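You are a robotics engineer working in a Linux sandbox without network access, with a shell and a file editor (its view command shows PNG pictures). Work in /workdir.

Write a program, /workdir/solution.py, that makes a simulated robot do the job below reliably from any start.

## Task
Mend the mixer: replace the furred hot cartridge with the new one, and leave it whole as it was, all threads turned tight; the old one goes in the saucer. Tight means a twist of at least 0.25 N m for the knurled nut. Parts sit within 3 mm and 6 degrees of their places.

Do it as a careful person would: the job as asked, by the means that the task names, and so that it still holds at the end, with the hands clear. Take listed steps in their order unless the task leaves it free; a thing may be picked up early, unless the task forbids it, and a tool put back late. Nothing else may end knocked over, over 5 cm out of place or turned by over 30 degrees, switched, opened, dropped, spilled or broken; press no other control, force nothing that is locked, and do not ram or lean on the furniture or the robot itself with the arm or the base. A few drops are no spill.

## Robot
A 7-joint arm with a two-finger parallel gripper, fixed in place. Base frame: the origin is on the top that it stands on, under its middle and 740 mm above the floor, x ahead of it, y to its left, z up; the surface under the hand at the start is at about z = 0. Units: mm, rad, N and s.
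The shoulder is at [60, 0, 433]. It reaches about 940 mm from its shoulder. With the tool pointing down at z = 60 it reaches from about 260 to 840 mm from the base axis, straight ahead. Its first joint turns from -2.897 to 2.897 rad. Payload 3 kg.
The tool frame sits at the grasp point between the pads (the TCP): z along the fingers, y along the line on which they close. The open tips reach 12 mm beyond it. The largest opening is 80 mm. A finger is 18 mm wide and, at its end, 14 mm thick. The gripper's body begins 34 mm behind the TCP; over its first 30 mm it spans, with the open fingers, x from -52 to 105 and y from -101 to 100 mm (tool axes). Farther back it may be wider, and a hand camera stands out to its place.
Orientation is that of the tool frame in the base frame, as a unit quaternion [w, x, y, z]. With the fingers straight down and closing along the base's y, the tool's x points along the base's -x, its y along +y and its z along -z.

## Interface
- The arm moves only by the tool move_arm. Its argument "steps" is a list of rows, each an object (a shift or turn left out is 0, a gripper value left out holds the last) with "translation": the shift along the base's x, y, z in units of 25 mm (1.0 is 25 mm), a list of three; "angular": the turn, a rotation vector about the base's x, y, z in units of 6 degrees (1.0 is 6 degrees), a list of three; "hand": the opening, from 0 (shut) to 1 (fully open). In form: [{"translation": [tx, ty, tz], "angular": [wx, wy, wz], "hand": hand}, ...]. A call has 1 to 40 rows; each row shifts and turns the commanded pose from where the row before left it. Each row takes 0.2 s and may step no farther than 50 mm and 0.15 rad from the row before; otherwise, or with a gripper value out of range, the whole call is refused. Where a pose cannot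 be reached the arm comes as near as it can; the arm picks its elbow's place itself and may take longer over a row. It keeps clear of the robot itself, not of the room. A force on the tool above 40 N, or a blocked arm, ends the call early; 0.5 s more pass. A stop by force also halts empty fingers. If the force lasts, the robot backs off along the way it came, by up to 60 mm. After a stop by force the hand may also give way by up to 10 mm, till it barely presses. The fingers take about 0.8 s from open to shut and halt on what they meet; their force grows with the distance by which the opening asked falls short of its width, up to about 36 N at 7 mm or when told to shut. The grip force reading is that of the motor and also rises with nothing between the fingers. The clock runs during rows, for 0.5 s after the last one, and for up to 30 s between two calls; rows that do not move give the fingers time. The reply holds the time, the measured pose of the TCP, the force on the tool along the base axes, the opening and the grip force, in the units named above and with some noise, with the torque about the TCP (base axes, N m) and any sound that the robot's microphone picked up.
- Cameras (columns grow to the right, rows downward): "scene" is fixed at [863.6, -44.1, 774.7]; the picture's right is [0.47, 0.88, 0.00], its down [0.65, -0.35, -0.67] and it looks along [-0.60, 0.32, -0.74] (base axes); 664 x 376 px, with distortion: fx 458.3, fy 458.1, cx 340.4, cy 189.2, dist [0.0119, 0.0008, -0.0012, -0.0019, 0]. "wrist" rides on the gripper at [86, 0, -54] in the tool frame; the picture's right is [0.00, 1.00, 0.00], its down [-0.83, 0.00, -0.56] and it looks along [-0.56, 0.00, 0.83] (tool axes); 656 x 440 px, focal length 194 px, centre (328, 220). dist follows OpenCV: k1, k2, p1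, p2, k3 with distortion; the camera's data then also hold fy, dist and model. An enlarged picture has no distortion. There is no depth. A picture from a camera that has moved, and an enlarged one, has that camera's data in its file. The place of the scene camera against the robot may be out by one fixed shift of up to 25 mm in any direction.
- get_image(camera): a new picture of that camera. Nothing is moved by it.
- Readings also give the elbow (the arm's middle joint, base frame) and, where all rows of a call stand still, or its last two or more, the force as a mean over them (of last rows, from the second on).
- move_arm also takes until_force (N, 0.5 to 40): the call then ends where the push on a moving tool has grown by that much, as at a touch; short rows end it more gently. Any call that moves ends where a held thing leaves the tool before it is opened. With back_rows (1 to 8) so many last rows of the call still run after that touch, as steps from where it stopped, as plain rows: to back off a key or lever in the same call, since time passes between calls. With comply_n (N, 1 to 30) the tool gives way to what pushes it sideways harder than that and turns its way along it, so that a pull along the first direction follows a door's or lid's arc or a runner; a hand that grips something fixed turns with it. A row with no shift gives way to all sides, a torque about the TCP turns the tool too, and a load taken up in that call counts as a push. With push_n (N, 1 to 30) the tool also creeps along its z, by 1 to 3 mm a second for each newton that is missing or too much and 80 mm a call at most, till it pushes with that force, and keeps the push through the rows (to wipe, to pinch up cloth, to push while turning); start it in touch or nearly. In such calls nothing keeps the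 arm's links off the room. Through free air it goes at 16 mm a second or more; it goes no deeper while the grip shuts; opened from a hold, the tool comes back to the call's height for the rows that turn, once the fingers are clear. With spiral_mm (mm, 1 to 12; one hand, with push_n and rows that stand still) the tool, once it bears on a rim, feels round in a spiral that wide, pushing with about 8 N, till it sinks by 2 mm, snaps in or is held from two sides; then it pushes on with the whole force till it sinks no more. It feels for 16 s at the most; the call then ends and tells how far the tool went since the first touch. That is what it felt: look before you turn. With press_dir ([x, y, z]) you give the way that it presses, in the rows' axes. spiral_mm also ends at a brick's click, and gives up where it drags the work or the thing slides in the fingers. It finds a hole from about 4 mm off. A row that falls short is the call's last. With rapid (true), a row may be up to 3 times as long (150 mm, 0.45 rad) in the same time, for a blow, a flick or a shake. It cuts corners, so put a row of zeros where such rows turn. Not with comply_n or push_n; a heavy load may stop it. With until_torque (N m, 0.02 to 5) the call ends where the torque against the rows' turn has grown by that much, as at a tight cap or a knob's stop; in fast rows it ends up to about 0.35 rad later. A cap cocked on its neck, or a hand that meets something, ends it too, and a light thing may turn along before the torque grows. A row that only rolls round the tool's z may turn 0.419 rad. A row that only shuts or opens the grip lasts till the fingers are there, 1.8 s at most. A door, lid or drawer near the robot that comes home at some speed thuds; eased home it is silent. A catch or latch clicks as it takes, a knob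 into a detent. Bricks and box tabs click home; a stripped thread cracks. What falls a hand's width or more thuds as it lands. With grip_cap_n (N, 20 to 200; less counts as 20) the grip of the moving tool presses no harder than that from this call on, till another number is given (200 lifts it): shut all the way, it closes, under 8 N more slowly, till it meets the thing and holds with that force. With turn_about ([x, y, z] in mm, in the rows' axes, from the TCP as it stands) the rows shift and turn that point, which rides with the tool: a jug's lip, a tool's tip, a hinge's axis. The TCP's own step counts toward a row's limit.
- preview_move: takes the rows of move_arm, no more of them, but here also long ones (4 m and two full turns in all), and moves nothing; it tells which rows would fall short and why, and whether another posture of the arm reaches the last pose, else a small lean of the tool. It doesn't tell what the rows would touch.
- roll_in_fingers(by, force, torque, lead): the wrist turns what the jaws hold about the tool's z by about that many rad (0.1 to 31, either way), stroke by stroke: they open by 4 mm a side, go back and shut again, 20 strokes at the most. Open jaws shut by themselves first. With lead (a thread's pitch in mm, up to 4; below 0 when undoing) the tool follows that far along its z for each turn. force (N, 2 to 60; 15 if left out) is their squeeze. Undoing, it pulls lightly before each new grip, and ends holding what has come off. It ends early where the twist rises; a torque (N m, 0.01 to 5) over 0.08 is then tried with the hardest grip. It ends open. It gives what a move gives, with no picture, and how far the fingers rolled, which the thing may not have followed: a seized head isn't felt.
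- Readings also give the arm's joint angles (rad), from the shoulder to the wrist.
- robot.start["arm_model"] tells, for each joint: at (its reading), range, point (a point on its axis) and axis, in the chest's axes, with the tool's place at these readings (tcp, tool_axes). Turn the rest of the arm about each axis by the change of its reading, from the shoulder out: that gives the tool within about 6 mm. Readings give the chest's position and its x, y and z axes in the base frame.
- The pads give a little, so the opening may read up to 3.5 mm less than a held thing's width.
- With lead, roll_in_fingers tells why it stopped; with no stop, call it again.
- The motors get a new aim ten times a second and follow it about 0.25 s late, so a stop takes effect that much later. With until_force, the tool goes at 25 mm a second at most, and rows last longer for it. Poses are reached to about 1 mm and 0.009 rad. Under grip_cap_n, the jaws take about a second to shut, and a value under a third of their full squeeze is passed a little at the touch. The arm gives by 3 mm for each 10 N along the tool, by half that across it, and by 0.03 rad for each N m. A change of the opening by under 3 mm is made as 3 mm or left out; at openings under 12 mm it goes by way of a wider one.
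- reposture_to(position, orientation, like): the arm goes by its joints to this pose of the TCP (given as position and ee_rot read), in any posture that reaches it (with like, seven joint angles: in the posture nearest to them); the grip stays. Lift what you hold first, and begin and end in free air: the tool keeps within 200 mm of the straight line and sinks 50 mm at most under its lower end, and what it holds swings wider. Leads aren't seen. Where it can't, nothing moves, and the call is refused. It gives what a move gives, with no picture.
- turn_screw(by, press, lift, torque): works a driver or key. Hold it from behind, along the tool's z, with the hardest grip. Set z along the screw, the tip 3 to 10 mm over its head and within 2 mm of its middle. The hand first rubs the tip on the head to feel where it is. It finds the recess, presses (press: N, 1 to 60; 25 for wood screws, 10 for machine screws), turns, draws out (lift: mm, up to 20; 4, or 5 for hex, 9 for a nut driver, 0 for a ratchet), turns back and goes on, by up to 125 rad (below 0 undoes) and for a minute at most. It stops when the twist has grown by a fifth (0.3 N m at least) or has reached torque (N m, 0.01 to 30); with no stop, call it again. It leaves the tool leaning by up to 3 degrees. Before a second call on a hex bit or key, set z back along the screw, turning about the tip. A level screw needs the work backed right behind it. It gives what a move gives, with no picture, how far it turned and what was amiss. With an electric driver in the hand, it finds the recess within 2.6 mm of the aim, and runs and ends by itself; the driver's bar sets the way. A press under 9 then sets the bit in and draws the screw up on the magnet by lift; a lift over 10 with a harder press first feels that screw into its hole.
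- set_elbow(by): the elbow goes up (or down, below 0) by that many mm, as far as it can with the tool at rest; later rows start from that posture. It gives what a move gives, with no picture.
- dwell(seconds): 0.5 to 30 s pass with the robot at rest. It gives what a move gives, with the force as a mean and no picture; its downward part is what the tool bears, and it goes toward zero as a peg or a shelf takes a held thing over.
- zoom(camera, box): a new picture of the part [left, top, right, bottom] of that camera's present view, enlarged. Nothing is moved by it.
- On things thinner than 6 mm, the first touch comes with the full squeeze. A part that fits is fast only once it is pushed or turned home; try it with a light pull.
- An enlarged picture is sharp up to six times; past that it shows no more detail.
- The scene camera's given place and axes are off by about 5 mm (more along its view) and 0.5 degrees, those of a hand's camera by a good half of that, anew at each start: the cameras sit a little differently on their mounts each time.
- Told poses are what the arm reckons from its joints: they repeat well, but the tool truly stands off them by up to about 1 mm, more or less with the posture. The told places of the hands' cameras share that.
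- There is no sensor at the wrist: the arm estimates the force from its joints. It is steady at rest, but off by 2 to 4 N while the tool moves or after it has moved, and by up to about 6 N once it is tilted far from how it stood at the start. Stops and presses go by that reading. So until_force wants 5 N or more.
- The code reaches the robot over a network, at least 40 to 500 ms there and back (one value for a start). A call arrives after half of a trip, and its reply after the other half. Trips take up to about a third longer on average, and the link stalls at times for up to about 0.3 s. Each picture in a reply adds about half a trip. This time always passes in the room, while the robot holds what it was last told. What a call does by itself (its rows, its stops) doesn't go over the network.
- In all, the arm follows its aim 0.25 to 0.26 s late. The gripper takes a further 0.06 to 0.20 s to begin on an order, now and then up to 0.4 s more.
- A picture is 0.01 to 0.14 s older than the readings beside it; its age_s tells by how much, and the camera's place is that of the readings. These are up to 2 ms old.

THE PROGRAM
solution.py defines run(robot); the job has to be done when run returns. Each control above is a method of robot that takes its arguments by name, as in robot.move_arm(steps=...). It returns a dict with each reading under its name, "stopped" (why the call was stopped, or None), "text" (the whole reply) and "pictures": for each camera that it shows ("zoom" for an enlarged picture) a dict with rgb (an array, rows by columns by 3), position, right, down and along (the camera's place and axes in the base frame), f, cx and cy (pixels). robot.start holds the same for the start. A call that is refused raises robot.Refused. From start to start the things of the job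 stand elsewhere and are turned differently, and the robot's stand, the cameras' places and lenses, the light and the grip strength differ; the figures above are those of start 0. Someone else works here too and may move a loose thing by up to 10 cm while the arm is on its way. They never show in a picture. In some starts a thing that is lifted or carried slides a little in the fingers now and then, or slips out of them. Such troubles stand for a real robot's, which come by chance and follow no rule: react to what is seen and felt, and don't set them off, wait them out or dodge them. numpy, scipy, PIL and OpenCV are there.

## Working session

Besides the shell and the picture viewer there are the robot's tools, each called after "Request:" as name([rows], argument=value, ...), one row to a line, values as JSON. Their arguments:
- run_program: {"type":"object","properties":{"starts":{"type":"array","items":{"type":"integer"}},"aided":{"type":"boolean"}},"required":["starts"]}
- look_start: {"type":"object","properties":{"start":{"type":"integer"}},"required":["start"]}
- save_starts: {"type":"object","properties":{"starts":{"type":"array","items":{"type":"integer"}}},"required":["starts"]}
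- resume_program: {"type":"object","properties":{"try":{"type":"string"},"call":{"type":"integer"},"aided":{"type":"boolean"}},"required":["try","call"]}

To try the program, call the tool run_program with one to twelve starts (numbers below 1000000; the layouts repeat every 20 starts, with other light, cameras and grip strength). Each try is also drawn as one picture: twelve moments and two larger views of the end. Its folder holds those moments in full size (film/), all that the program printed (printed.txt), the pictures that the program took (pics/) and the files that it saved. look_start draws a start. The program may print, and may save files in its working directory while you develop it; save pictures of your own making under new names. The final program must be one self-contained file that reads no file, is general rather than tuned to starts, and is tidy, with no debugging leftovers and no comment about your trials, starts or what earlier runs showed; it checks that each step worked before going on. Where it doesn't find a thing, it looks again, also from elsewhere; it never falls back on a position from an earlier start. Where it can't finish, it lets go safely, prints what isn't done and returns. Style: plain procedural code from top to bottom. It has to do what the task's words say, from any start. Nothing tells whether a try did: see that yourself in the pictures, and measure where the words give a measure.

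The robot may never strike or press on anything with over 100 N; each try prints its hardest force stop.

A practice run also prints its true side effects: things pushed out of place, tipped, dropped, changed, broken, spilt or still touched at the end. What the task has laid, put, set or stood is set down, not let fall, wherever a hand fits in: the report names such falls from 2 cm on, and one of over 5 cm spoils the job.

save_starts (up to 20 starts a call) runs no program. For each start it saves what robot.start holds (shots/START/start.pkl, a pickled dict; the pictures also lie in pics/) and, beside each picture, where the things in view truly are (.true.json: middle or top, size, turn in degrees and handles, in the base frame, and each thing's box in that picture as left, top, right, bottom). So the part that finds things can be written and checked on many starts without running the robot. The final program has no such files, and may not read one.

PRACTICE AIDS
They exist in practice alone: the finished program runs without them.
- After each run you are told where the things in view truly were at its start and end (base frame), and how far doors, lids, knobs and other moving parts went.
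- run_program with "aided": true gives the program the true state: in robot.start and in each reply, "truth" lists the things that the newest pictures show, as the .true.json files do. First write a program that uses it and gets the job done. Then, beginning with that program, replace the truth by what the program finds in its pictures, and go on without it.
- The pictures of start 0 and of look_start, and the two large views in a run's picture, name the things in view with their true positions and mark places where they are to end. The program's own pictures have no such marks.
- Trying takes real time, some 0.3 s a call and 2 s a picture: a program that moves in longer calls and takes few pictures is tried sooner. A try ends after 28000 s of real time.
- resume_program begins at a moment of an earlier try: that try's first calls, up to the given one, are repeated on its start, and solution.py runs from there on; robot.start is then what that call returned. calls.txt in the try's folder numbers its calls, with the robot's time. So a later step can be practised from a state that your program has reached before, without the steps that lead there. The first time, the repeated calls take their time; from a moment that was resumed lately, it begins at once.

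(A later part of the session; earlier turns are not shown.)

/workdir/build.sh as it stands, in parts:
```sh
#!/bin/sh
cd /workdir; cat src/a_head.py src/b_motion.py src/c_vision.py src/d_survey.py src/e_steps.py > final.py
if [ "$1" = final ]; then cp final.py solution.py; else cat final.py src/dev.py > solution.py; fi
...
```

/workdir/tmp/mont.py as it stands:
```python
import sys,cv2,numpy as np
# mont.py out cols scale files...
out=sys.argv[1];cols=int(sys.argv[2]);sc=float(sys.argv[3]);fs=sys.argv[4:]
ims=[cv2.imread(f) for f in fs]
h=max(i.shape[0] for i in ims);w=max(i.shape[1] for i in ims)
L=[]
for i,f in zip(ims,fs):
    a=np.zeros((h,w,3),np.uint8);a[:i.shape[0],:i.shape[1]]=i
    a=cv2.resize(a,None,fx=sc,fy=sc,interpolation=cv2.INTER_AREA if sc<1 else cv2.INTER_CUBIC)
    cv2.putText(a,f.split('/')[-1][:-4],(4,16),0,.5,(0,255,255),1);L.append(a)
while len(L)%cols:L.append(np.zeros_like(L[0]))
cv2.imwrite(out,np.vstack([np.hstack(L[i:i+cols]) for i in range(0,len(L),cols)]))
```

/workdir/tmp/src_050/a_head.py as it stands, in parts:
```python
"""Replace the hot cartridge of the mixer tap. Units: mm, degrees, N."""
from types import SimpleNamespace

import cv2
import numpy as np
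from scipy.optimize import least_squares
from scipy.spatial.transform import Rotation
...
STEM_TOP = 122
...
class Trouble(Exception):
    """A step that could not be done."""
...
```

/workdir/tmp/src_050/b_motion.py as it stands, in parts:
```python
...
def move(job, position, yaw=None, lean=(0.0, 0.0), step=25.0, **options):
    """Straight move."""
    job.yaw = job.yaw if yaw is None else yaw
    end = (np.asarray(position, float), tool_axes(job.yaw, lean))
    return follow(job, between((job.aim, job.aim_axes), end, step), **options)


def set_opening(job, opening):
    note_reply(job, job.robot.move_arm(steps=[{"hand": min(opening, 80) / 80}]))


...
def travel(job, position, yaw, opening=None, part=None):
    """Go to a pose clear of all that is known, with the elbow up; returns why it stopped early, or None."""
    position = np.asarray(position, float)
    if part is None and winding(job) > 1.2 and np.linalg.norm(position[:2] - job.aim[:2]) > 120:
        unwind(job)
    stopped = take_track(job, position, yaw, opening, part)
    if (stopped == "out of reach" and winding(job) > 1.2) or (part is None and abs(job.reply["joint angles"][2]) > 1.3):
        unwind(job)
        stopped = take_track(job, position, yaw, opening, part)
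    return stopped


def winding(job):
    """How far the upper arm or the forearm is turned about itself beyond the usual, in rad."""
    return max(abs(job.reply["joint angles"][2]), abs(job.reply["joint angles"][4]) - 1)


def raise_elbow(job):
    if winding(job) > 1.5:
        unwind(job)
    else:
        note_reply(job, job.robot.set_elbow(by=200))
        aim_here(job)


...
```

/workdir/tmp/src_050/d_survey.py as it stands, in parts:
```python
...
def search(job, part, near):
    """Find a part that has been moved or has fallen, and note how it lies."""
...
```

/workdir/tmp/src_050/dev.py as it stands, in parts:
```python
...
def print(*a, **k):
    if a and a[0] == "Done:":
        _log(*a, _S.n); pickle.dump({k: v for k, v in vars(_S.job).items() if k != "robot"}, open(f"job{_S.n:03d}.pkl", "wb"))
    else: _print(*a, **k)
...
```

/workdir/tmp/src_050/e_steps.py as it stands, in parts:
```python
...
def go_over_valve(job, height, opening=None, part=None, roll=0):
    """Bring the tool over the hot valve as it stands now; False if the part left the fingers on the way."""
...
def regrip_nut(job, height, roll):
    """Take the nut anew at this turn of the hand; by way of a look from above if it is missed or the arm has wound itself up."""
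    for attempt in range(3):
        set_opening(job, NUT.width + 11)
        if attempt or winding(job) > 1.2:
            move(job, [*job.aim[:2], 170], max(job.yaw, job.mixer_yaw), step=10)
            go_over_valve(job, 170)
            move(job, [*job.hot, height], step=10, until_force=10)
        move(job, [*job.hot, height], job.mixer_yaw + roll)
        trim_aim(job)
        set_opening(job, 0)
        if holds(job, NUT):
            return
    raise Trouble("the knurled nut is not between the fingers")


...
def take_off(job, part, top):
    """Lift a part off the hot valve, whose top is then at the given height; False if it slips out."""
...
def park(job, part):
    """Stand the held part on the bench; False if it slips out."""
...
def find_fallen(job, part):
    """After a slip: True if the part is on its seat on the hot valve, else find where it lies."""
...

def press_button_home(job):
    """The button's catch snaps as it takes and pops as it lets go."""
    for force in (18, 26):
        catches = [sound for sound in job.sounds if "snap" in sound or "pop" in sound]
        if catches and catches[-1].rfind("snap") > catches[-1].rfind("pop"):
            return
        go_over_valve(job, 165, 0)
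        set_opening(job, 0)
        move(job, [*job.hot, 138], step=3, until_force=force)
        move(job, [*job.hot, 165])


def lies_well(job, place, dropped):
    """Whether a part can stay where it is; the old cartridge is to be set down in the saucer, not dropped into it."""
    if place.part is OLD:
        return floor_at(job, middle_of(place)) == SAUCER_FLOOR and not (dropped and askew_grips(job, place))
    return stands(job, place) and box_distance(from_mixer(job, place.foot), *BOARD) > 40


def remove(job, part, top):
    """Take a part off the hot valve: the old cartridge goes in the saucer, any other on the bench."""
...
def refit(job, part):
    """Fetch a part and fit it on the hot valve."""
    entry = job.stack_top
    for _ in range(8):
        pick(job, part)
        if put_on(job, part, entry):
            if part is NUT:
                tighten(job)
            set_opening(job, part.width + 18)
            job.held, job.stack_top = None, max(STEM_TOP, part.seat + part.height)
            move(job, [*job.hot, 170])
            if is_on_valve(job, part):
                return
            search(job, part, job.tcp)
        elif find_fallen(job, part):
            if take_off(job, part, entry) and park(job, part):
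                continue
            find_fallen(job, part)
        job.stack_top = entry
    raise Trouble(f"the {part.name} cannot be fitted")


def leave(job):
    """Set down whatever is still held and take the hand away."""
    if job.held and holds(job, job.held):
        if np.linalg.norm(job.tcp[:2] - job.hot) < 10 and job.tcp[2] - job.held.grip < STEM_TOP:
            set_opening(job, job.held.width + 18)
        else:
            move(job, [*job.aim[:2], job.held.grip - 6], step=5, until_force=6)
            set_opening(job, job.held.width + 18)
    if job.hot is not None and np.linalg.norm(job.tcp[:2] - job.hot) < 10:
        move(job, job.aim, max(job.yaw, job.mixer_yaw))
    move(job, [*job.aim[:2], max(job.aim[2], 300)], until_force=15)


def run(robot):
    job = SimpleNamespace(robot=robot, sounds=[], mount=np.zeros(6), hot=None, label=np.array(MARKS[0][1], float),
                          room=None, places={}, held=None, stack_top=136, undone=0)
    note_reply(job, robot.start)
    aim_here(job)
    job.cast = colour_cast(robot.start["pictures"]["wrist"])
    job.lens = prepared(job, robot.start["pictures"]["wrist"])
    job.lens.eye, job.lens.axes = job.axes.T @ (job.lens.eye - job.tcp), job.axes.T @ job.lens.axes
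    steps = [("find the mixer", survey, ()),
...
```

View /workdir/runs/050_start286/film.png

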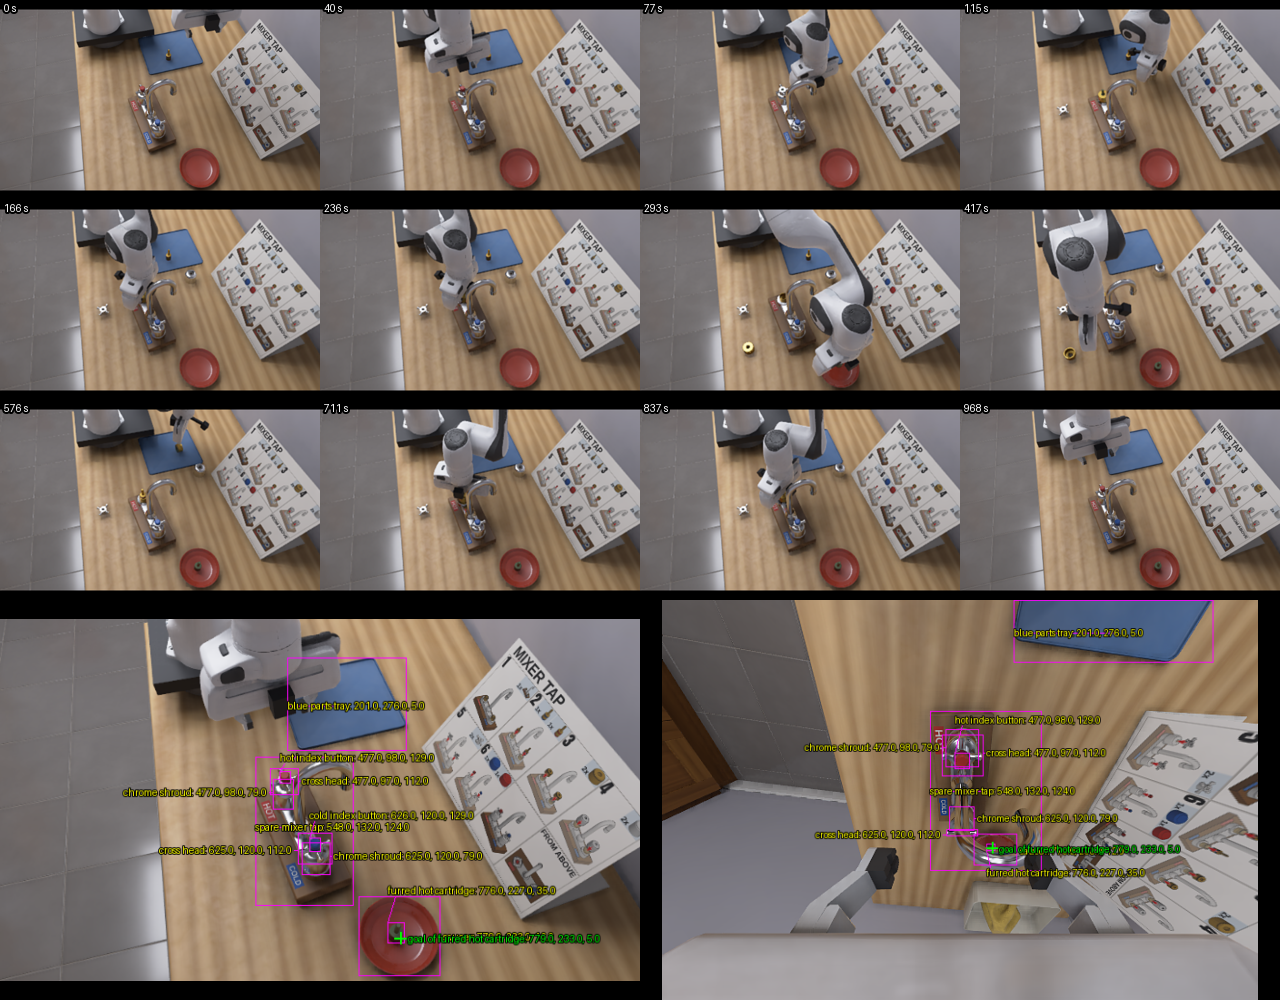

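```bash
cd /workdir; ls tmp/*.png | head -40 | tr '\n' ' '
```

```text
tmp/m.png tmp/m2.png tmp/sc0.png tmp/sc1.png tmp/wr0.png tmp/wr1.png 
```

```bash
cd /workdir; for r in $(ls -d runs/00[1-4]*); do echo $r $(ls $r/pics | grep png | head -14 | tr '\n' ' '); done; grep -n "zoom" runs/001*/solution.py runs/002*/solution.py | cut -c1-170 | head
```

```text
runs/002_start16 000_scene.png 000_wrist.png 001_zoom.png 002_zoom.png 003_zoom.png 004_zoom.png 005_zoom.png 006_zoom.png 007_zoom.png 008_zoom.png 009_zoom.png
runs/003_start16 000_scene.png 000_wrist.png 003_zoom.png 004_wrist.png 007_zoom.png 010_zoom.png 021_zoom.png 022_zoom.png
runs/004_start16 023_zoom.png 026_zoom.png 031_zoom.png 038_zoom.png 040_zoom.png 052_zoom.png
runs/002_start16/solution.py:5:        r=robot.zoom(camera='scene',box=b)
runs/002_start16/solution.py:6:        print(r['text'], {k:(v if k!='rgb' else v.shape) for k,v in r['pictures']['zoom'].items()})grep: runs/001*/solution.py: No such file or directory
```

```bash
cd /workdir; python tmp/mont.py tmp/m.png 3 0.75 runs/002_start16/pics/00[1-6]_zoom.png; python -c "
import cv2;print(cv2.imread('tmp/m.png').shape)"
```

```text
(566, 1494, 3)
```

View /workdir/tmp/m.png

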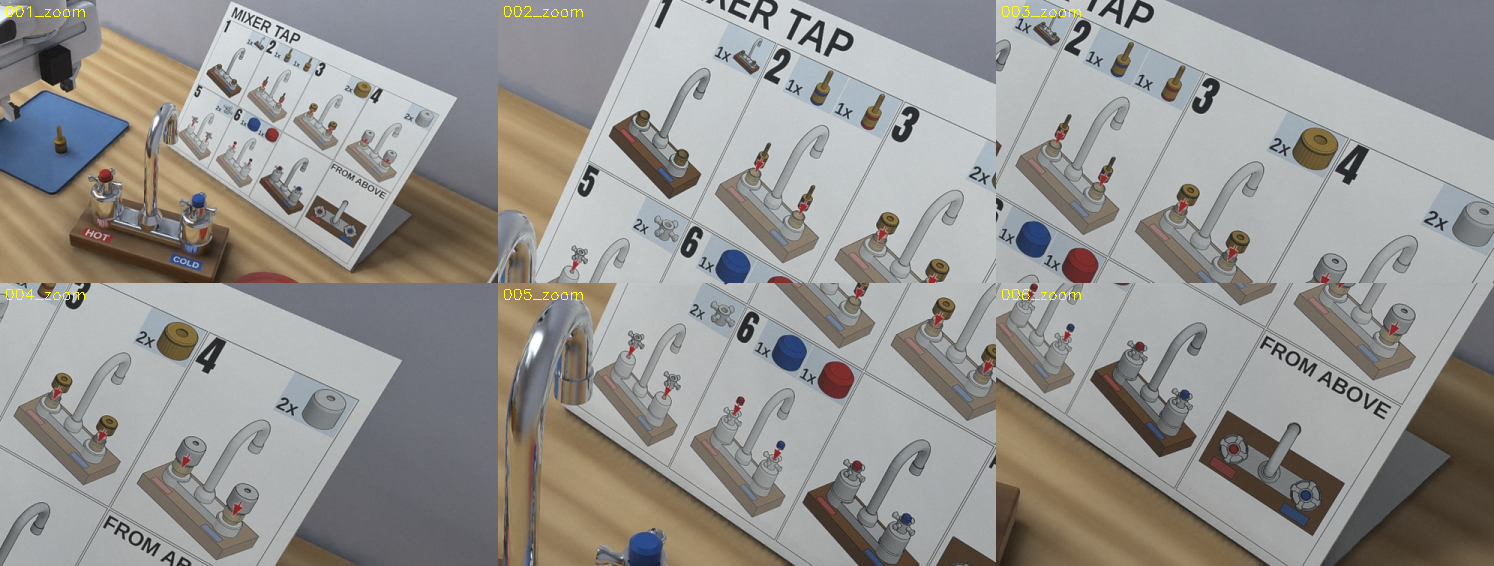

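```bash
cd /workdir; python - <<'E'
def sub(f,a,b):
    s=open(f).read();assert s.count(a)==1,(f,a,s.count(a));open(f,'w').write(s.replace(a,b))
H,M,V,S,E=['src/'+x for x in('a_head.py','b_motion.py','c_vision.py','d_survey.py','e_steps.py')]
sub(H,'''"""Replace the hot cartridge of the mixer tap. Units: mm, degrees, N."""''','''"""Replace the hot cartridge of the mixer tap. Units: mm, degrees, N.

The wrist camera finds the mixer, the saucer, the new cartridge and free places on the bench. Button, cross head,
shroud and nut come off in turn and are stood aside, the cartridges are swapped, and all goes back in reverse order.
A part that is moved or slips out is looked for, stood upright if need be, and taken again.
"""''')
sub(E,'''            if take_off(job, part, entry) and park(job, part):
                continue
            find_fallen(job, part)
''','''            remove(job, part, entry)
''')
s=open(E).read()
a=s.index("def press_button_home(job):");b=s.index("def lies_well(job")
s=s[:a]+'''def button_caught(job):
    """The button's catch snaps as it takes and pops as it lets go."""
    heard = " ".join(job.sounds)
    return heard.rfind("snap") > heard.rfind("pop")


def press_button_home(job):
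    for force in (18, 26):
        if not button_caught(job):
            go_over_valve(job, 165, 0)
            set_opening(job, 0)
            move(job, [*job.hot, 138], step=3, until_force=force)
            move(job, [*job.hot, 165])
    if not button_caught(job):
        raise Trouble("the index button was not heard to snap in")


'''+s[b:]
a=s.index("def leave(job):");b=s.index("def run(robot):")
s=s[:a]+'''def leave(job):
    """Set down whatever is still held and take the hand away."""
    over_valve = job.hot is not None and np.linalg.norm(job.tcp[:2] - job.hot) < 10
    if job.held and job.reply["opening"] > 4:
        if not over_valve or job.tcp[2] - job.held.grip > STEM_TOP:
            move(job, [*job.aim[:2], 10], step=5, until_force=6)
        set_opening(job, job.reply["opening"] + 18)
    if over_valve:
        move(job, job.aim, max(job.yaw, job.mixer_yaw))
    move(job, [*job.aim[:2], max(job.aim[2], 300)], until_force=15)


'''+s[b:]
open(E,'w').write(s)
sub(E,'''    """Take the nut anew at this turn of the hand; by way of a look from above if it is missed or the arm has wound itself up."""''',
'''    """Take the nut anew at this turn of the hand; by way of a look from above if it is missed or the elbow is askew."""''')
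sub(E,"        if attempt or winding(job) > 1.2:\n","        if attempt or elbow_askew(job):\n")
sub(E,"            move(job, [*job.hot, height], step=10, until_force=10)\n","            if move(job, [*job.hot, height], step=10, until_force=10):\n                continue\n")
sub(M,'(part is None and abs(job.reply["joint angles"][2]) > 1.3)','(part is None and elbow_askew(job))')
sub(M,'''def raise_elbow(job):''','''def elbow_askew(job):
    return abs(job.reply["joint angles"][2]) > 1.3


def raise_elbow(job):''')
E
./build.sh final; python -m pyflakes solution.py 2>&1 | head; python - <<'E'
import ast,re
s=open('/workdir/solution.py').read();t=ast.parse(s)
names=[n.name for n in t.body if isinstance(n,(ast.FunctionDef,ast.ClassDef))]+[x.id for n in t.body if isinstance(n,ast.Assign) for x in n.targets if isinstance(x,ast.Name)]
print('unused',[n for n in names if len(re.findall(r'\b'+n+r'\b',s))<2],'dups',{n for n in names if names.count(n)>1})
for f in t.body:
    if isinstance(f,ast.FunctionDef):
        used={n.id for n in ast.walk(f) if isinstance(n,ast.Name) and isinstance(n.ctx,ast.Load)}
        un=[a.arg for a in f.args.args if a.arg not in used]+[n.id for n in ast.walk(f) if isinstance(n,ast.Name) and isinstance(n.ctx,ast.Store) and n.id not in used and n.id!='_']
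        if un:print(f.name,un)
print('longest',max(map(len,s.splitlines())),sum(len(l)>140 for l in s.splitlines()))
print([l for l in s.splitlines() if re.search(r'truth|open\(|pickle|trial|start \d|debug|layout',l)])
E
grep -h "heard" runs/050_start2{85,56}/log.txt | sed -E "s/.*(#[0-9]+ [0-9]+ [a-z_]+).*(heard[^']*).*/\1 \2/"
```

```text
1457 final.py
python3.13: No module named pyflakes
unused ['run'] dups set()
longest 154 8
[]
#52 74 take_off heard: pop
#349 648 put_on heard: snap
#58 70 take_off heard: pop
#526 993 put_on heard: snap
```

Request:
run_program(starts=[300,301,302,303,304,305,306,307,308,309,310,311])

```text
start 300: the program ran to its end; ended at 815 s after 375 calls; force stops 0; side effects: none; picture: runs/051_start300/film.png
truly, at the start (base frame, mm): spare mixer tap middle [376.0, 273.0, 124.0], turned -30.0 degrees; new cartridge middle [113.0, 259.0, 34.0], turned 0.0 degrees; chrome shroud middle [299.0, 290.0, 79.0], turned -30.0 degrees; cross head middle [299.0, 290.0, 112.0], turned -30.0 degrees; chrome shroud middle [429.0, 215.0, 79.0], turned -30.0 degrees; cross head middle [429.0, 215.0, 112.0], turned -30.0 degrees; hot index button middle [299.0, 290.0, 129.0], turned -30.0 degrees; cold index button middle [429.0, 215.0, 129.0], turned -30.0 degrees; mixer scrap top [622.0, 277.0, 5.0], turned -2.0 degrees; mixer tap leaflet middle [302.0, 542.0, 133.0], turned 2.0 degrees
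truly, at the end (base frame, mm): spare mixer tap middle [375.0, 273.0, 124.0], turned -30.0 degrees; chrome shroud middle [297.0, 291.0, 79.0], turned -30.0 degrees; cross head middle [298.0, 291.0, 112.0], turned -32.0 degrees; chrome shroud middle [428.0, 216.0, 79.0], turned -30.0 degrees; cross head middle [428.0, 216.0, 112.0], turned -30.0 degrees; hot index button middle [298.0, 290.0, 129.0], turned -30.0 degrees; cold index button middle [428.0, 216.0, 129.0], turned -30.0 degrees; furred hot cartridge middle [624.0, 280.0, 35.0], turned 26.0 degrees; mixer scrap top [622.0, 277.0, 5.0], turned -2.0 degrees; mixer tap leaflet middle [302.0, 542.0, 133.0], turned 2.0 degrees; blue parts tray middle [63.0, 279.0, 5.0], turned 0.0 degrees; saucer middle [622.0, 277.0, 12.0], turned -2.0 degrees
Done: find the mixer
Done: locate the hot valve
Done: find the saucer and the new cartridge
Done: take off the index button
Done: take off the cross head
Done: take off the shroud
Done: unscrew the knurled nut
Done: put the old cartridge in the saucer
Done: fit the new cartridge
Done: screw the knurled nut tight
Done: fit the shroud
Done: fit the cross head
Done: fit the index button
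Done: press the index button home

start 301: the program ran to its end; ended at 1164 s after 490 calls; force stops 0; side effects: none; picture: runs/051_start301/film.png
truly, at the start (base frame, mm): spare mixer tap middle [236.0, 476.0, 124.0], turned 76.0 degrees; chrome shroud middle [240.0, 398.0, 79.0], turned 76.0 degrees; cross head middle [240.0, 398.0, 112.0], turned 76.0 degrees; chrome shroud middle [278.0, 543.0, 79.0], turned 76.0 degrees; cross head middle [278.0, 543.0, 112.0], turned 76.0 degrees; hot index button middle [240.0, 398.0, 129.0], turned 76.0 degrees; cold index button middle [278.0, 543.0, 129.0], turned 76.0 degrees; mixer scrap top [394.0, 737.0, 5.0], turned 79.0 degrees
truly, at the end (base frame, mm): spare mixer tap middle [234.0, 475.0, 124.0], turned 75.0 degrees; chrome shroud middle [237.0, 398.0, 79.0], turned 75.0 degrees; cross head middle [237.0, 397.0, 112.0], turned 78.0 degrees; chrome shroud middle [277.0, 541.0, 79.0], turned 75.0 degrees; cross head middle [277.0, 541.0, 112.0], turned 75.0 degrees; hot index button middle [238.0, 397.0, 129.0], turned 75.0 degrees; cold index button middle [277.0, 541.0, 129.0], turned 75.0 degrees; furred hot cartridge middle [384.0, 716.0, 35.0], turned 66.0 degrees; mixer scrap top [394.0, 737.0, 5.0], turned 79.0 degrees; blue parts tray middle [-81.0, 334.0, 5.0], turned 48.0 degrees
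Done: find the mixer
Done: locate the hot valve
Done: find the saucer and the new cartridge
Done: take off the index button
Done: take off the cross head
Done: take off the shroud
Done: unscrew the knurled nut
Done: put the old cartridge in the saucer
Done: fit the new cartridge
Done: screw the knurled nut tight
Done: fit the shroud
Done: fit the cross head
Done: fit the index button
Done: press the index button home

start 302: the program ran to its end; ended at 597 s after 359 calls; force stops 0; side effects: none; picture: runs/051_start302/film.png
truly, at the start (base frame, mm): spare mixer tap middle [507.0, 197.0, 124.0], turned -29.0 degrees; new cartridge middle [229.0, 246.0, 34.0], turned 3.0 degrees; chrome shroud middle [430.0, 213.0, 79.0], turned -29.0 degrees; cross head middle [430.0, 213.0, 112.0], turned -29.0 degrees; chrome shroud middle [561.0, 139.0, 79.0], turned -29.0 degrees; cross head middle [561.0, 139.0, 112.0], turned -29.0 degrees; hot index button middle [430.0, 213.0, 129.0], turned -29.0 degrees; cold index button middle [561.0, 139.0, 129.0], turned -29.0 degrees; mixer scrap top [767.0, 264.0, 5.0], turned -1.0 degrees; mixer tap leaflet middle [489.0, 550.0, 133.0], turned -2.0 degrees; blue parts tray middle [178.0, 263.0, 5.0], turned 3.0 degrees
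truly, at the end (base frame, mm): spare mixer tap middle [507.0, 196.0, 124.0], turned -29.0 degrees; chrome shroud middle [430.0, 212.0, 79.0], turned -34.0 degrees; cross head middle [429.0, 211.0, 112.0], turned -26.0 degrees; chrome shroud middle [561.0, 139.0, 79.0], turned -29.0 degrees; cross head middle [561.0, 139.0, 112.0], turned -29.0 degrees; hot index button middle [429.0, 211.0, 129.0], turned -34.0 degrees; cold index button middle [561.0, 139.0, 129.0], turned -29.0 degrees; furred hot cartridge middle [762.0, 262.0, 35.0], turned 20.0 degrees; mixer scrap top [767.0, 264.0, 5.0], turned -1.0 degrees; blue parts tray middle [178.0, 263.0, 5.0], turned 3.0 degrees; mixer tap leaflet middle [489.0, 550.0, 133.0], turned -2.0 degrees; saucer middle [767.0, 264.0, 12.0], turned -1.0 degrees
Done: find the mixer
Done: locate the hot valve
Done: find the saucer and the new cartridge
Done: take off the index button
Done: take off the cross head
Done: take off the shroud
Done: unscrew the knurled nut
Done: put the old cartridge in the saucer
Done: fit the new cartridge
Done: screw the knurled nut tight
Done: fit the shroud
Done: fit the cross head
Done: fit the index button
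Done: press the index button home

start 303: the program ran to its end; ended at 584 s after 358 calls; force stops 0; side effects: none; picture: runs/051_start303/film.png
truly, at the start (base frame, mm): spare mixer tap middle [521.0, 330.0, 124.0], turned -8.0 degrees; new cartridge middle [253.0, 243.0, 34.0], turned -8.0 degrees; chrome shroud middle [443.0, 317.0, 79.0], turned -8.0 degrees; cross head middle [443.0, 317.0, 112.0], turned -8.0 degrees; chrome shroud middle [592.0, 296.0, 79.0], turned -8.0 degrees; cross head middle [592.0, 296.0, 112.0], turned -8.0 degrees; hot index button middle [443.0, 317.0, 129.0], turned -8.0 degrees; cold index button middle [592.0, 296.0, 129.0], turned -8.0 degrees; mixer scrap top [796.0, 353.0, 5.0], turned 10.0 degrees; mixer tap leaflet middle [461.0, 545.0, 133.0], turned 1.0 degrees; blue parts tray middle [206.0, 269.0, 5.0], turned -8.0 degrees
truly, at the end (base frame, mm): spare mixer tap middle [520.0, 329.0, 124.0], turned -8.0 degrees; chrome shroud middle [442.0, 316.0, 79.0], turned -8.0 degrees; cross head middle [442.0, 316.0, 112.0], turned -11.0 degrees; chrome shroud middle [591.0, 296.0, 79.0], turned -8.0 degrees; cross head middle [591.0, 296.0, 112.0], turned -8.0 degrees; hot index button middle [442.0, 316.0, 129.0], turned -13.0 degrees; cold index button middle [591.0, 296.0, 129.0], turned -8.0 degrees; furred hot cartridge middle [776.0, 345.0, 35.0], turned 26.0 degrees; mixer scrap top [796.0, 353.0, 5.0], turned 10.0 degrees; mixer tap leaflet middle [461.0, 545.0, 133.0], turned 1.0 degrees; blue parts tray middle [206.0, 269.0, 5.0], turned -8.0 degrees
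Done: find the mixer
Done: locate the hot valve
Done: find the saucer and the new cartridge
Done: take off the index button
Done: take off the cross head
Done: take off the shroud
Done: unscrew the knurled nut
Done: put the old cartridge in the saucer
Done: fit the new cartridge
Done: screw the knurled nut tight
Done: fit the shroud
Done: fit the cross head
Done: fit the index button
Done: press the index button home

start 304: the program ran to its end; ended at 721 s after 407 calls; force stops 0; side effects: none; picture: runs/051_start304/film.png
truly, at the start (base frame, mm): spare mixer tap middle [88.0, 565.0, 124.0], turned 81.0 degrees; new cartridge middle [-85.0, 336.0, 34.0], turned 39.0 degrees; chrome shroud middle [100.0, 487.0, 79.0], turned 81.0 degrees; cross head middle [100.0, 487.0, 112.0], turned 81.0 degrees; chrome shroud middle [124.0, 635.0, 79.0], turned 81.0 degrees; cross head middle [124.0, 635.0, 112.0], turned 81.0 degrees; hot index button middle [100.0, 487.0, 129.0], turned 81.0 degrees; cold index button middle [124.0, 635.0, 129.0], turned 81.0 degrees; mixer scrap top [264.0, 791.0, 5.0], turned 20.0 degrees
truly, at the end (base frame, mm): spare mixer tap middle [88.0, 564.0, 124.0], turned 81.0 degrees; chrome shroud middle [100.0, 487.0, 79.0], turned 81.0 degrees; cross head middle [100.0, 486.0, 112.0], turned 78.0 degrees; chrome shroud middle [124.0, 634.0, 79.0], turned 81.0 degrees; cross head middle [124.0, 634.0, 112.0], turned 81.0 degrees; hot index button middle [100.0, 486.0, 129.0], turned 81.0 degrees; cold index button middle [124.0, 634.0, 129.0], turned 81.0 degrees; furred hot cartridge middle [254.0, 774.0, 35.0], turned 76.0 degrees; mixer scrap top [264.0, 791.0, 5.0], turned 20.0 degrees; mixer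 tap leaflet middle [-138.0, 719.0, 133.0], turned 42.0 degrees; blue parts tray middle [-136.0, 321.0, 5.0], turned 39.0 degrees
Done: find the mixer
Done: locate the hot valve
Done: find the saucer and the new cartridge
Done: take off the index button
Done: take off the cross head
Done: take off the shroud
Done: unscrew the knurled nut
Done: put the old cartridge in the saucer
Done: fit the new cartridge
Done: screw the knurled nut tight
Done: fit the shroud
Done: fit the cross head
Done: fit the index button
Done: press the index button home

start 305: the program ran to its end; ended at 599 s after 360 calls; force stops 0; side effects: none; picture: runs/051_start305/film.png
truly, at the start (base frame, mm): spare mixer tap middle [473.0, 341.0, 124.0], turned -15.0 degrees; new cartridge middle [190.0, 283.0, 34.0], turned -10.0 degrees; chrome shroud middle [394.0, 337.0, 79.0], turned -15.0 degrees; cross head middle [394.0, 337.0, 112.0], turned -15.0 degrees; chrome shroud middle [539.0, 298.0, 79.0], turned -15.0 degrees; cross head middle [539.0, 298.0, 112.0], turned -15.0 degrees; hot index button middle [394.0, 337.0, 129.0], turned -15.0 degrees; cold index button middle [539.0, 298.0, 129.0], turned -15.0 degrees; mixer scrap top [749.0, 281.0, 5.0], turned 36.0 degrees; blue parts tray middle [144.0, 311.0, 5.0], turned -10.0 degrees; mixer tap leaflet middle [411.0, 583.0, 133.0], turned 2.0 degrees
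truly, at the end (base frame, mm): spare mixer tap middle [472.0, 340.0, 124.0], turned -15.0 degrees; chrome shroud middle [395.0, 336.0, 79.0], turned -15.0 degrees; cross head middle [394.0, 336.0, 112.0], turned -13.0 degrees; chrome shroud middle [539.0, 298.0, 79.0], turned -14.0 degrees; cross head middle [539.0, 298.0, 112.0], turned -14.0 degrees; hot index button middle [394.0, 336.0, 129.0], turned -14.0 degrees; cold index button middle [539.0, 298.0, 129.0], turned -15.0 degrees; furred hot cartridge middle [753.0, 282.0, 35.0], turned 22.0 degrees; mixer scrap top [749.0, 281.0, 5.0], turned 36.0 degrees; mixer tap leaflet middle [411.0, 583.0, 133.0], turned 2.0 degrees; blue parts tray middle [144.0, 311.0, 5.0], turned -10.0 degrees
Done: find the mixer
Done: locate the hot valve
Done: find the saucer and the new cartridge
Done: take off the index button
Done: take off the cross head
Done: take off the shroud
Done: unscrew the knurled nut
Done: put the old cartridge in the saucer
Done: fit the new cartridge
Done: screw the knurled nut tight
Done: fit the shroud
Done: fit the cross head
Done: fit the index button
Done: press the index button home

start 306: the program ran to its end; ended at 662 s after 358 calls; force stops 0; side effects: none; picture: runs/051_start306/film.png
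truly, at the start (base frame, mm): spare mixer tap middle [549.0, 132.0, 124.0], turned 9.0 degrees; new cartridge middle [252.0, 258.0, 34.0], turned 2.0 degrees; chrome shroud middle [478.0, 97.0, 79.0], turned 9.0 degrees; cross head middle [478.0, 97.0, 112.0], turned 9.0 degrees; chrome shroud middle [627.0, 120.0, 79.0], turned 9.0 degrees; cross head middle [627.0, 120.0, 112.0], turned 9.0 degrees; hot index button middle [478.0, 97.0, 129.0], turned 9.0 degrees; cold index button middle [627.0, 120.0, 129.0], turned 9.0 degrees; mixer scrap top [779.0, 232.0, 5.0], turned -9.0 degrees
truly, at the end (base frame, mm): spare mixer tap middle [548.0, 132.0, 124.0], turned 9.0 degrees; chrome shroud middle [477.0, 97.0, 79.0], turned 8.0 degrees; cross head middle [477.0, 97.0, 112.0], turned 12.0 degrees; chrome shroud middle [626.0, 119.0, 79.0], turned 9.0 degrees; cross head middle [626.0, 119.0, 112.0], turned 9.0 degrees; hot index button middle [478.0, 97.0, 129.0], turned 9.0 degrees; cold index button middle [626.0, 119.0, 129.0], turned 9.0 degrees; furred hot cartridge middle [773.0, 230.0, 35.0], turned 18.0 degrees; mixer scrap top [779.0, 232.0, 5.0], turned -9.0 degrees; saucer middle [779.0, 232.0, 12.0], turned -9.0 degrees; blue parts tray middle [201.0, 276.0, 5.0], turned 2.0 degrees
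Done: find the mixer
Done: locate the hot valve
Done: find the saucer and the new cartridge
Done: take off the index button
Done: take off the cross head
Done: take off the shroud
Done: unscrew the knurled nut
Done: put the old cartridge in the saucer
Done: fit the new cartridge
Done: screw the knurled nut tight
Done: fit the shroud
Done: fit the cross head
Done: fit the index button
Done: press the index button home

start 307: the program ran to its end; ended at 772 s after 435 calls; force stops 0; side effects: none; picture: runs/051_start307/film.png
truly, at the start (base frame, mm): spare mixer tap middle [196.0, 355.0, 124.0], turned 52.0 degrees; chrome shroud middle [169.0, 282.0, 79.0], turned 52.0 degrees; cross head middle [169.0, 282.0, 112.0], turned 52.0 degrees; chrome shroud middle [261.0, 400.0, 79.0], turned 52.0 degrees; cross head middle [261.0, 400.0, 112.0], turned 52.0 degrees; hot index button middle [169.0, 282.0, 129.0], turned 52.0 degrees; cold index button middle [261.0, 400.0, 129.0], turned 52.0 degrees; mixer scrap top [289.0, 618.0, 5.0], turned 21.0 degrees; saucer middle [289.0, 618.0, 12.0], turned 21.0 degrees; mixer tap leaflet middle [-53.0, 672.0, 133.0], turned 52.0 degrees
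truly, at the end (base frame, mm): spare mixer tap middle [194.0, 351.0, 124.0], turned 53.0 degrees; chrome shroud middle [166.0, 277.0, 79.0], turned 52.0 degrees; cross head middle [167.0, 277.0, 112.0], turned 55.0 degrees; chrome shroud middle [258.0, 396.0, 79.0], turned 53.0 degrees; cross head middle [258.0, 396.0, 112.0], turned 53.0 degrees; hot index button middle [167.0, 277.0, 129.0], turned 151.0 degrees; cold index button middle [258.0, 396.0, 129.0], turned 53.0 degrees; furred hot cartridge middle [284.0, 622.0, 35.0], turned 70.0 degrees; mixer scrap top [289.0, 618.0, 5.0], turned 21.0 degrees; blue parts tray middle [-145.0, 244.0, 5.0], turned 51.0 degrees
Done: find the mixer
Done: locate the hot valve
Done: find the saucer and the new cartridge
Done: take off the index button
Done: take off the cross head
Done: take off the shroud
Done: unscrew the knurled nut
Done: put the old cartridge in the saucer
Done: fit the new cartridge
Done: screw the knurled nut tight
Done: fit the shroud
Done: fit the cross head
Done: fit the index button
Done: press the index button home

start 308: the program ran to its end; ended at 609 s after 358 calls; force stops 0; side effects: none; picture: runs/051_start308/film.png
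truly, at the start (base frame, mm): spare mixer tap middle [586.0, 196.0, 124.0], turned -27.0 degrees; new cartridge middle [281.0, 315.0, 34.0], turned 10.0 degrees; chrome shroud middle [508.0, 208.0, 79.0], turned -27.0 degrees; cross head middle [508.0, 208.0, 112.0], turned -27.0 degrees; chrome shroud middle [643.0, 141.0, 79.0], turned -27.0 degrees; cross head middle [643.0, 141.0, 112.0], turned -27.0 degrees; hot index button middle [508.0, 208.0, 129.0], turned -27.0 degrees; cold index button middle [643.0, 141.0, 129.0], turned -27.0 degrees; mixer scrap top [843.0, 350.0, 5.0], turned 26.0 degrees
truly, at the end (base frame, mm): spare mixer tap middle [585.0, 195.0, 124.0], turned -26.0 degrees; chrome shroud middle [508.0, 206.0, 79.0], turned -31.0 degrees; cross head middle [508.0, 206.0, 112.0], turned -24.0 degrees; chrome shroud middle [642.0, 141.0, 79.0], turned -26.0 degrees; cross head middle [642.0, 141.0, 112.0], turned -26.0 degrees; hot index button middle [507.0, 206.0, 129.0], turned -26.0 degrees; cold index button middle [642.0, 141.0, 129.0], turned -26.0 degrees; furred hot cartridge middle [823.0, 346.0, 35.0], turned 24.0 degrees; mixer scrap top [843.0, 350.0, 5.0], turned 26.0 degrees; blue parts tray middle [228.0, 326.0, 5.0], turned 10.0 degrees; mixer tap leaflet middle [503.0, 604.0, 133.0], turned 0.0 degrees
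Done: find the mixer
Done: locate the hot valve
Done: find the saucer and the new cartridge
Done: take off the index button
Done: take off the cross head
Done: take off the shroud
Done: unscrew the knurled nut
Done: put the old cartridge in the saucer
Done: fit the new cartridge
Done: screw the knurled nut tight
Done: fit the shroud
Done: fit the cross head
Done: fit the index button
Done: press the index button home

start 309: the program ran to its end; ended at 581 s after 284 calls; force stops 0; side effects: none; picture: runs/051_start309/film.png
truly, at the start (base frame, mm): spare mixer tap middle [404.0, 139.0, 124.0], turned -38.0 degrees; chrome shroud middle [330.0, 166.0, 79.0], turned -38.0 degrees; cross head middle [330.0, 166.0, 112.0], turned -38.0 degrees; chrome shroud middle [448.0, 74.0, 79.0], turned -38.0 degrees; cross head middle [448.0, 74.0, 112.0], turned -38.0 degrees; hot index button middle [330.0, 166.0, 129.0], turned -38.0 degrees; cold index button middle [448.0, 74.0, 129.0], turned -38.0 degrees; mixer scrap top [708.0, 293.0, 5.0], turned -17.0 degrees
truly, at the end (base frame, mm): spare mixer tap middle [404.0, 139.0, 124.0], turned -38.0 degrees; new cartridge middle [930.0, 145.0, 12.0], turned -112.0 degrees; chrome shroud middle [540.0, -59.0, 21.0], turned -7.0 degrees; chrome shroud middle [448.0, 74.0, 79.0], turned -38.0 degrees; cross head middle [448.0, 74.0, 112.0], turned -38.0 degrees; knurled nut middle [615.0, 32.0, 12.0], turned -6.0 degrees; hot index button middle [736.0, 77.0, 7.0], turned 7.0 degrees; cold index button middle [448.0, 74.0, 129.0], turned -38.0 degrees; furred hot cartridge middle [709.0, 294.0, 35.0], turned 25.0 degrees; mixer scrap top [708.0, 293.0, 5.0], turned -17.0 degrees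; saucer middle [708.0, 293.0, 12.0], turned -17.0 degrees; yellow t-shirt middle [976.0, 348.0, 36.0], its own corners (two of the hem, then the upper outer ends) [[920.0, 312.0, 6.0], [960.0, 326.0, 6.0], [1055.0, 298.0, 9.0], [939.0, 440.0, 5.0]], the middle of its top edge [1055.0, 393.0, 13.0], 25% lying open; washing basket middle [968.0, 360.0, 38.0], turned -90.0 degrees
Done: find the mixer
Done: locate the hot valve
Done: find the saucer and the new cartridge
Done: take off the index button
Done: take off the cross head
Done: take off the shroud
Done: unscrew the knurled nut
Done: put the old cartridge in the saucer
Stopped: the new cartridge is out of the hand's reach. Not done: fit the new cartridge; screw the knurled nut tight; fit the shroud; fit the cross head; fit the index button; press the index button home.

start 310: the program ran to its end; ended at 633 s after 358 calls; force stops 0; side effects: none; picture: runs/051_start310/film.png
truly, at the start (base frame, mm): spare mixer tap middle [252.0, 483.0, 124.0], turned 46.0 degrees; new cartridge middle [-13.0, 347.0, 34.0], turned 57.0 degrees; chrome shroud middle [217.0, 413.0, 79.0], turned 46.0 degrees; cross head middle [217.0, 413.0, 112.0], turned 46.0 degrees; chrome shroud middle [322.0, 520.0, 79.0], turned 46.0 degrees; cross head middle [322.0, 520.0, 112.0], turned 46.0 degrees; hot index button middle [217.0, 413.0, 129.0], turned 46.0 degrees; cold index button middle [322.0, 520.0, 129.0], turned 46.0 degrees; mixer scrap top [337.0, 709.0, 5.0], turned 44.0 degrees; mixer tap leaflet middle [53.0, 807.0, 133.0], turned 35.0 degrees
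truly, at the end (base frame, mm): spare mixer tap middle [252.0, 482.0, 124.0], turned 46.0 degrees; chrome shroud middle [217.0, 412.0, 79.0], turned 46.0 degrees; cross head middle [217.0, 412.0, 112.0], turned 44.0 degrees; chrome shroud middle [321.0, 520.0, 79.0], turned 46.0 degrees; cross head middle [321.0, 520.0, 112.0], turned 46.0 degrees; hot index button middle [217.0, 412.0, 129.0], turned 46.0 degrees; cold index button middle [321.0, 520.0, 129.0], turned 46.0 degrees; furred hot cartridge middle [332.0, 699.0, 35.0], turned 68.0 degrees; mixer scrap top [337.0, 709.0, 5.0], turned 44.0 degrees; blue parts tray middle [-57.0, 316.0, 5.0], turned 57.0 degrees; saucer middle [337.0, 709.0, 12.0], turned 44.0 degrees
Done: find the mixer
Done: locate the hot valve
Done: find the saucer and the new cartridge
Done: take off the index button
Done: take off the cross head
Done: take off the shroud
Done: unscrew the knurled nut
Done: put the old cartridge in the saucer
Done: fit the new cartridge
Done: screw the knurled nut tight
Done: fit the shroud
Done: fit the cross head
Done: fit the index button
Done: press the index button home

start 311: the program ran to its end; ended at 593 s after 359 calls; force stops 0; side effects: none; picture: runs/051_start311/film.png
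truly, at the start (base frame, mm): spare mixer tap middle [540.0, -122.0, 124.0], turned -51.0 degrees; new cartridge middle [313.0, 16.0, 34.0], turned -50.0 degrees; chrome shroud middle [475.0, -78.0, 79.0], turned -51.0 degrees; cross head middle [475.0, -78.0, 112.0], turned -51.0 degrees; chrome shroud middle [569.0, -195.0, 79.0], turned -51.0 degrees; cross head middle [569.0, -195.0, 112.0], turned -51.0 degrees; hot index button middle [475.0, -78.0, 129.0], turned -51.0 degrees; cold index button middle [569.0, -195.0, 129.0], turned -51.0 degrees; mixer scrap top [738.0, -261.0, 5.0], turned -53.0 degrees; mixer tap leaflet middle [649.0, 95.0, 133.0], turned -49.0 degrees; blue parts tray middle [296.0, 67.0, 5.0], turned -50.0 degrees
truly, at the end (base frame, mm): spare mixer tap middle [540.0, -121.0, 124.0], turned -51.0 degrees; chrome shroud middle [475.0, -78.0, 79.0], turned -51.0 degrees; cross head middle [475.0, -77.0, 112.0], turned -49.0 degrees; chrome shroud middle [568.0, -194.0, 79.0], turned -51.0 degrees; cross head middle [568.0, -194.0, 112.0], turned -51.0 degrees; hot index button middle [474.0, -77.0, 129.0], turned -52.0 degrees; cold index button middle [568.0, -194.0, 129.0], turned -51.0 degrees; furred hot cartridge middle [739.0, -257.0, 35.0], turned -21.0 degrees; mixer scrap top [739.0, -261.0, 5.0], turned -53.0 degrees; mixer tap leaflet middle [649.0, 95.0, 133.0], turned -49.0 degrees; blue parts tray middle [296.0, 67.0, 5.0], turned -50.0 degrees; saucer middle [739.0, -261.0, 12.0], turned -53.0 degrees
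Done: find the mixer
Done: locate the hot valve
Done: find the saucer and the new cartridge
Done: take off the index button
Done: take off the cross head
Done: take off the shroud
Done: unscrew the knurled nut
Done: put the old cartridge in the saucer
Done: fit the new cartridge
Done: screw the knurled nut tight
Done: fit the shroud
Done: fit the cross head
Done: fit the index button
Done: press the index button home
```

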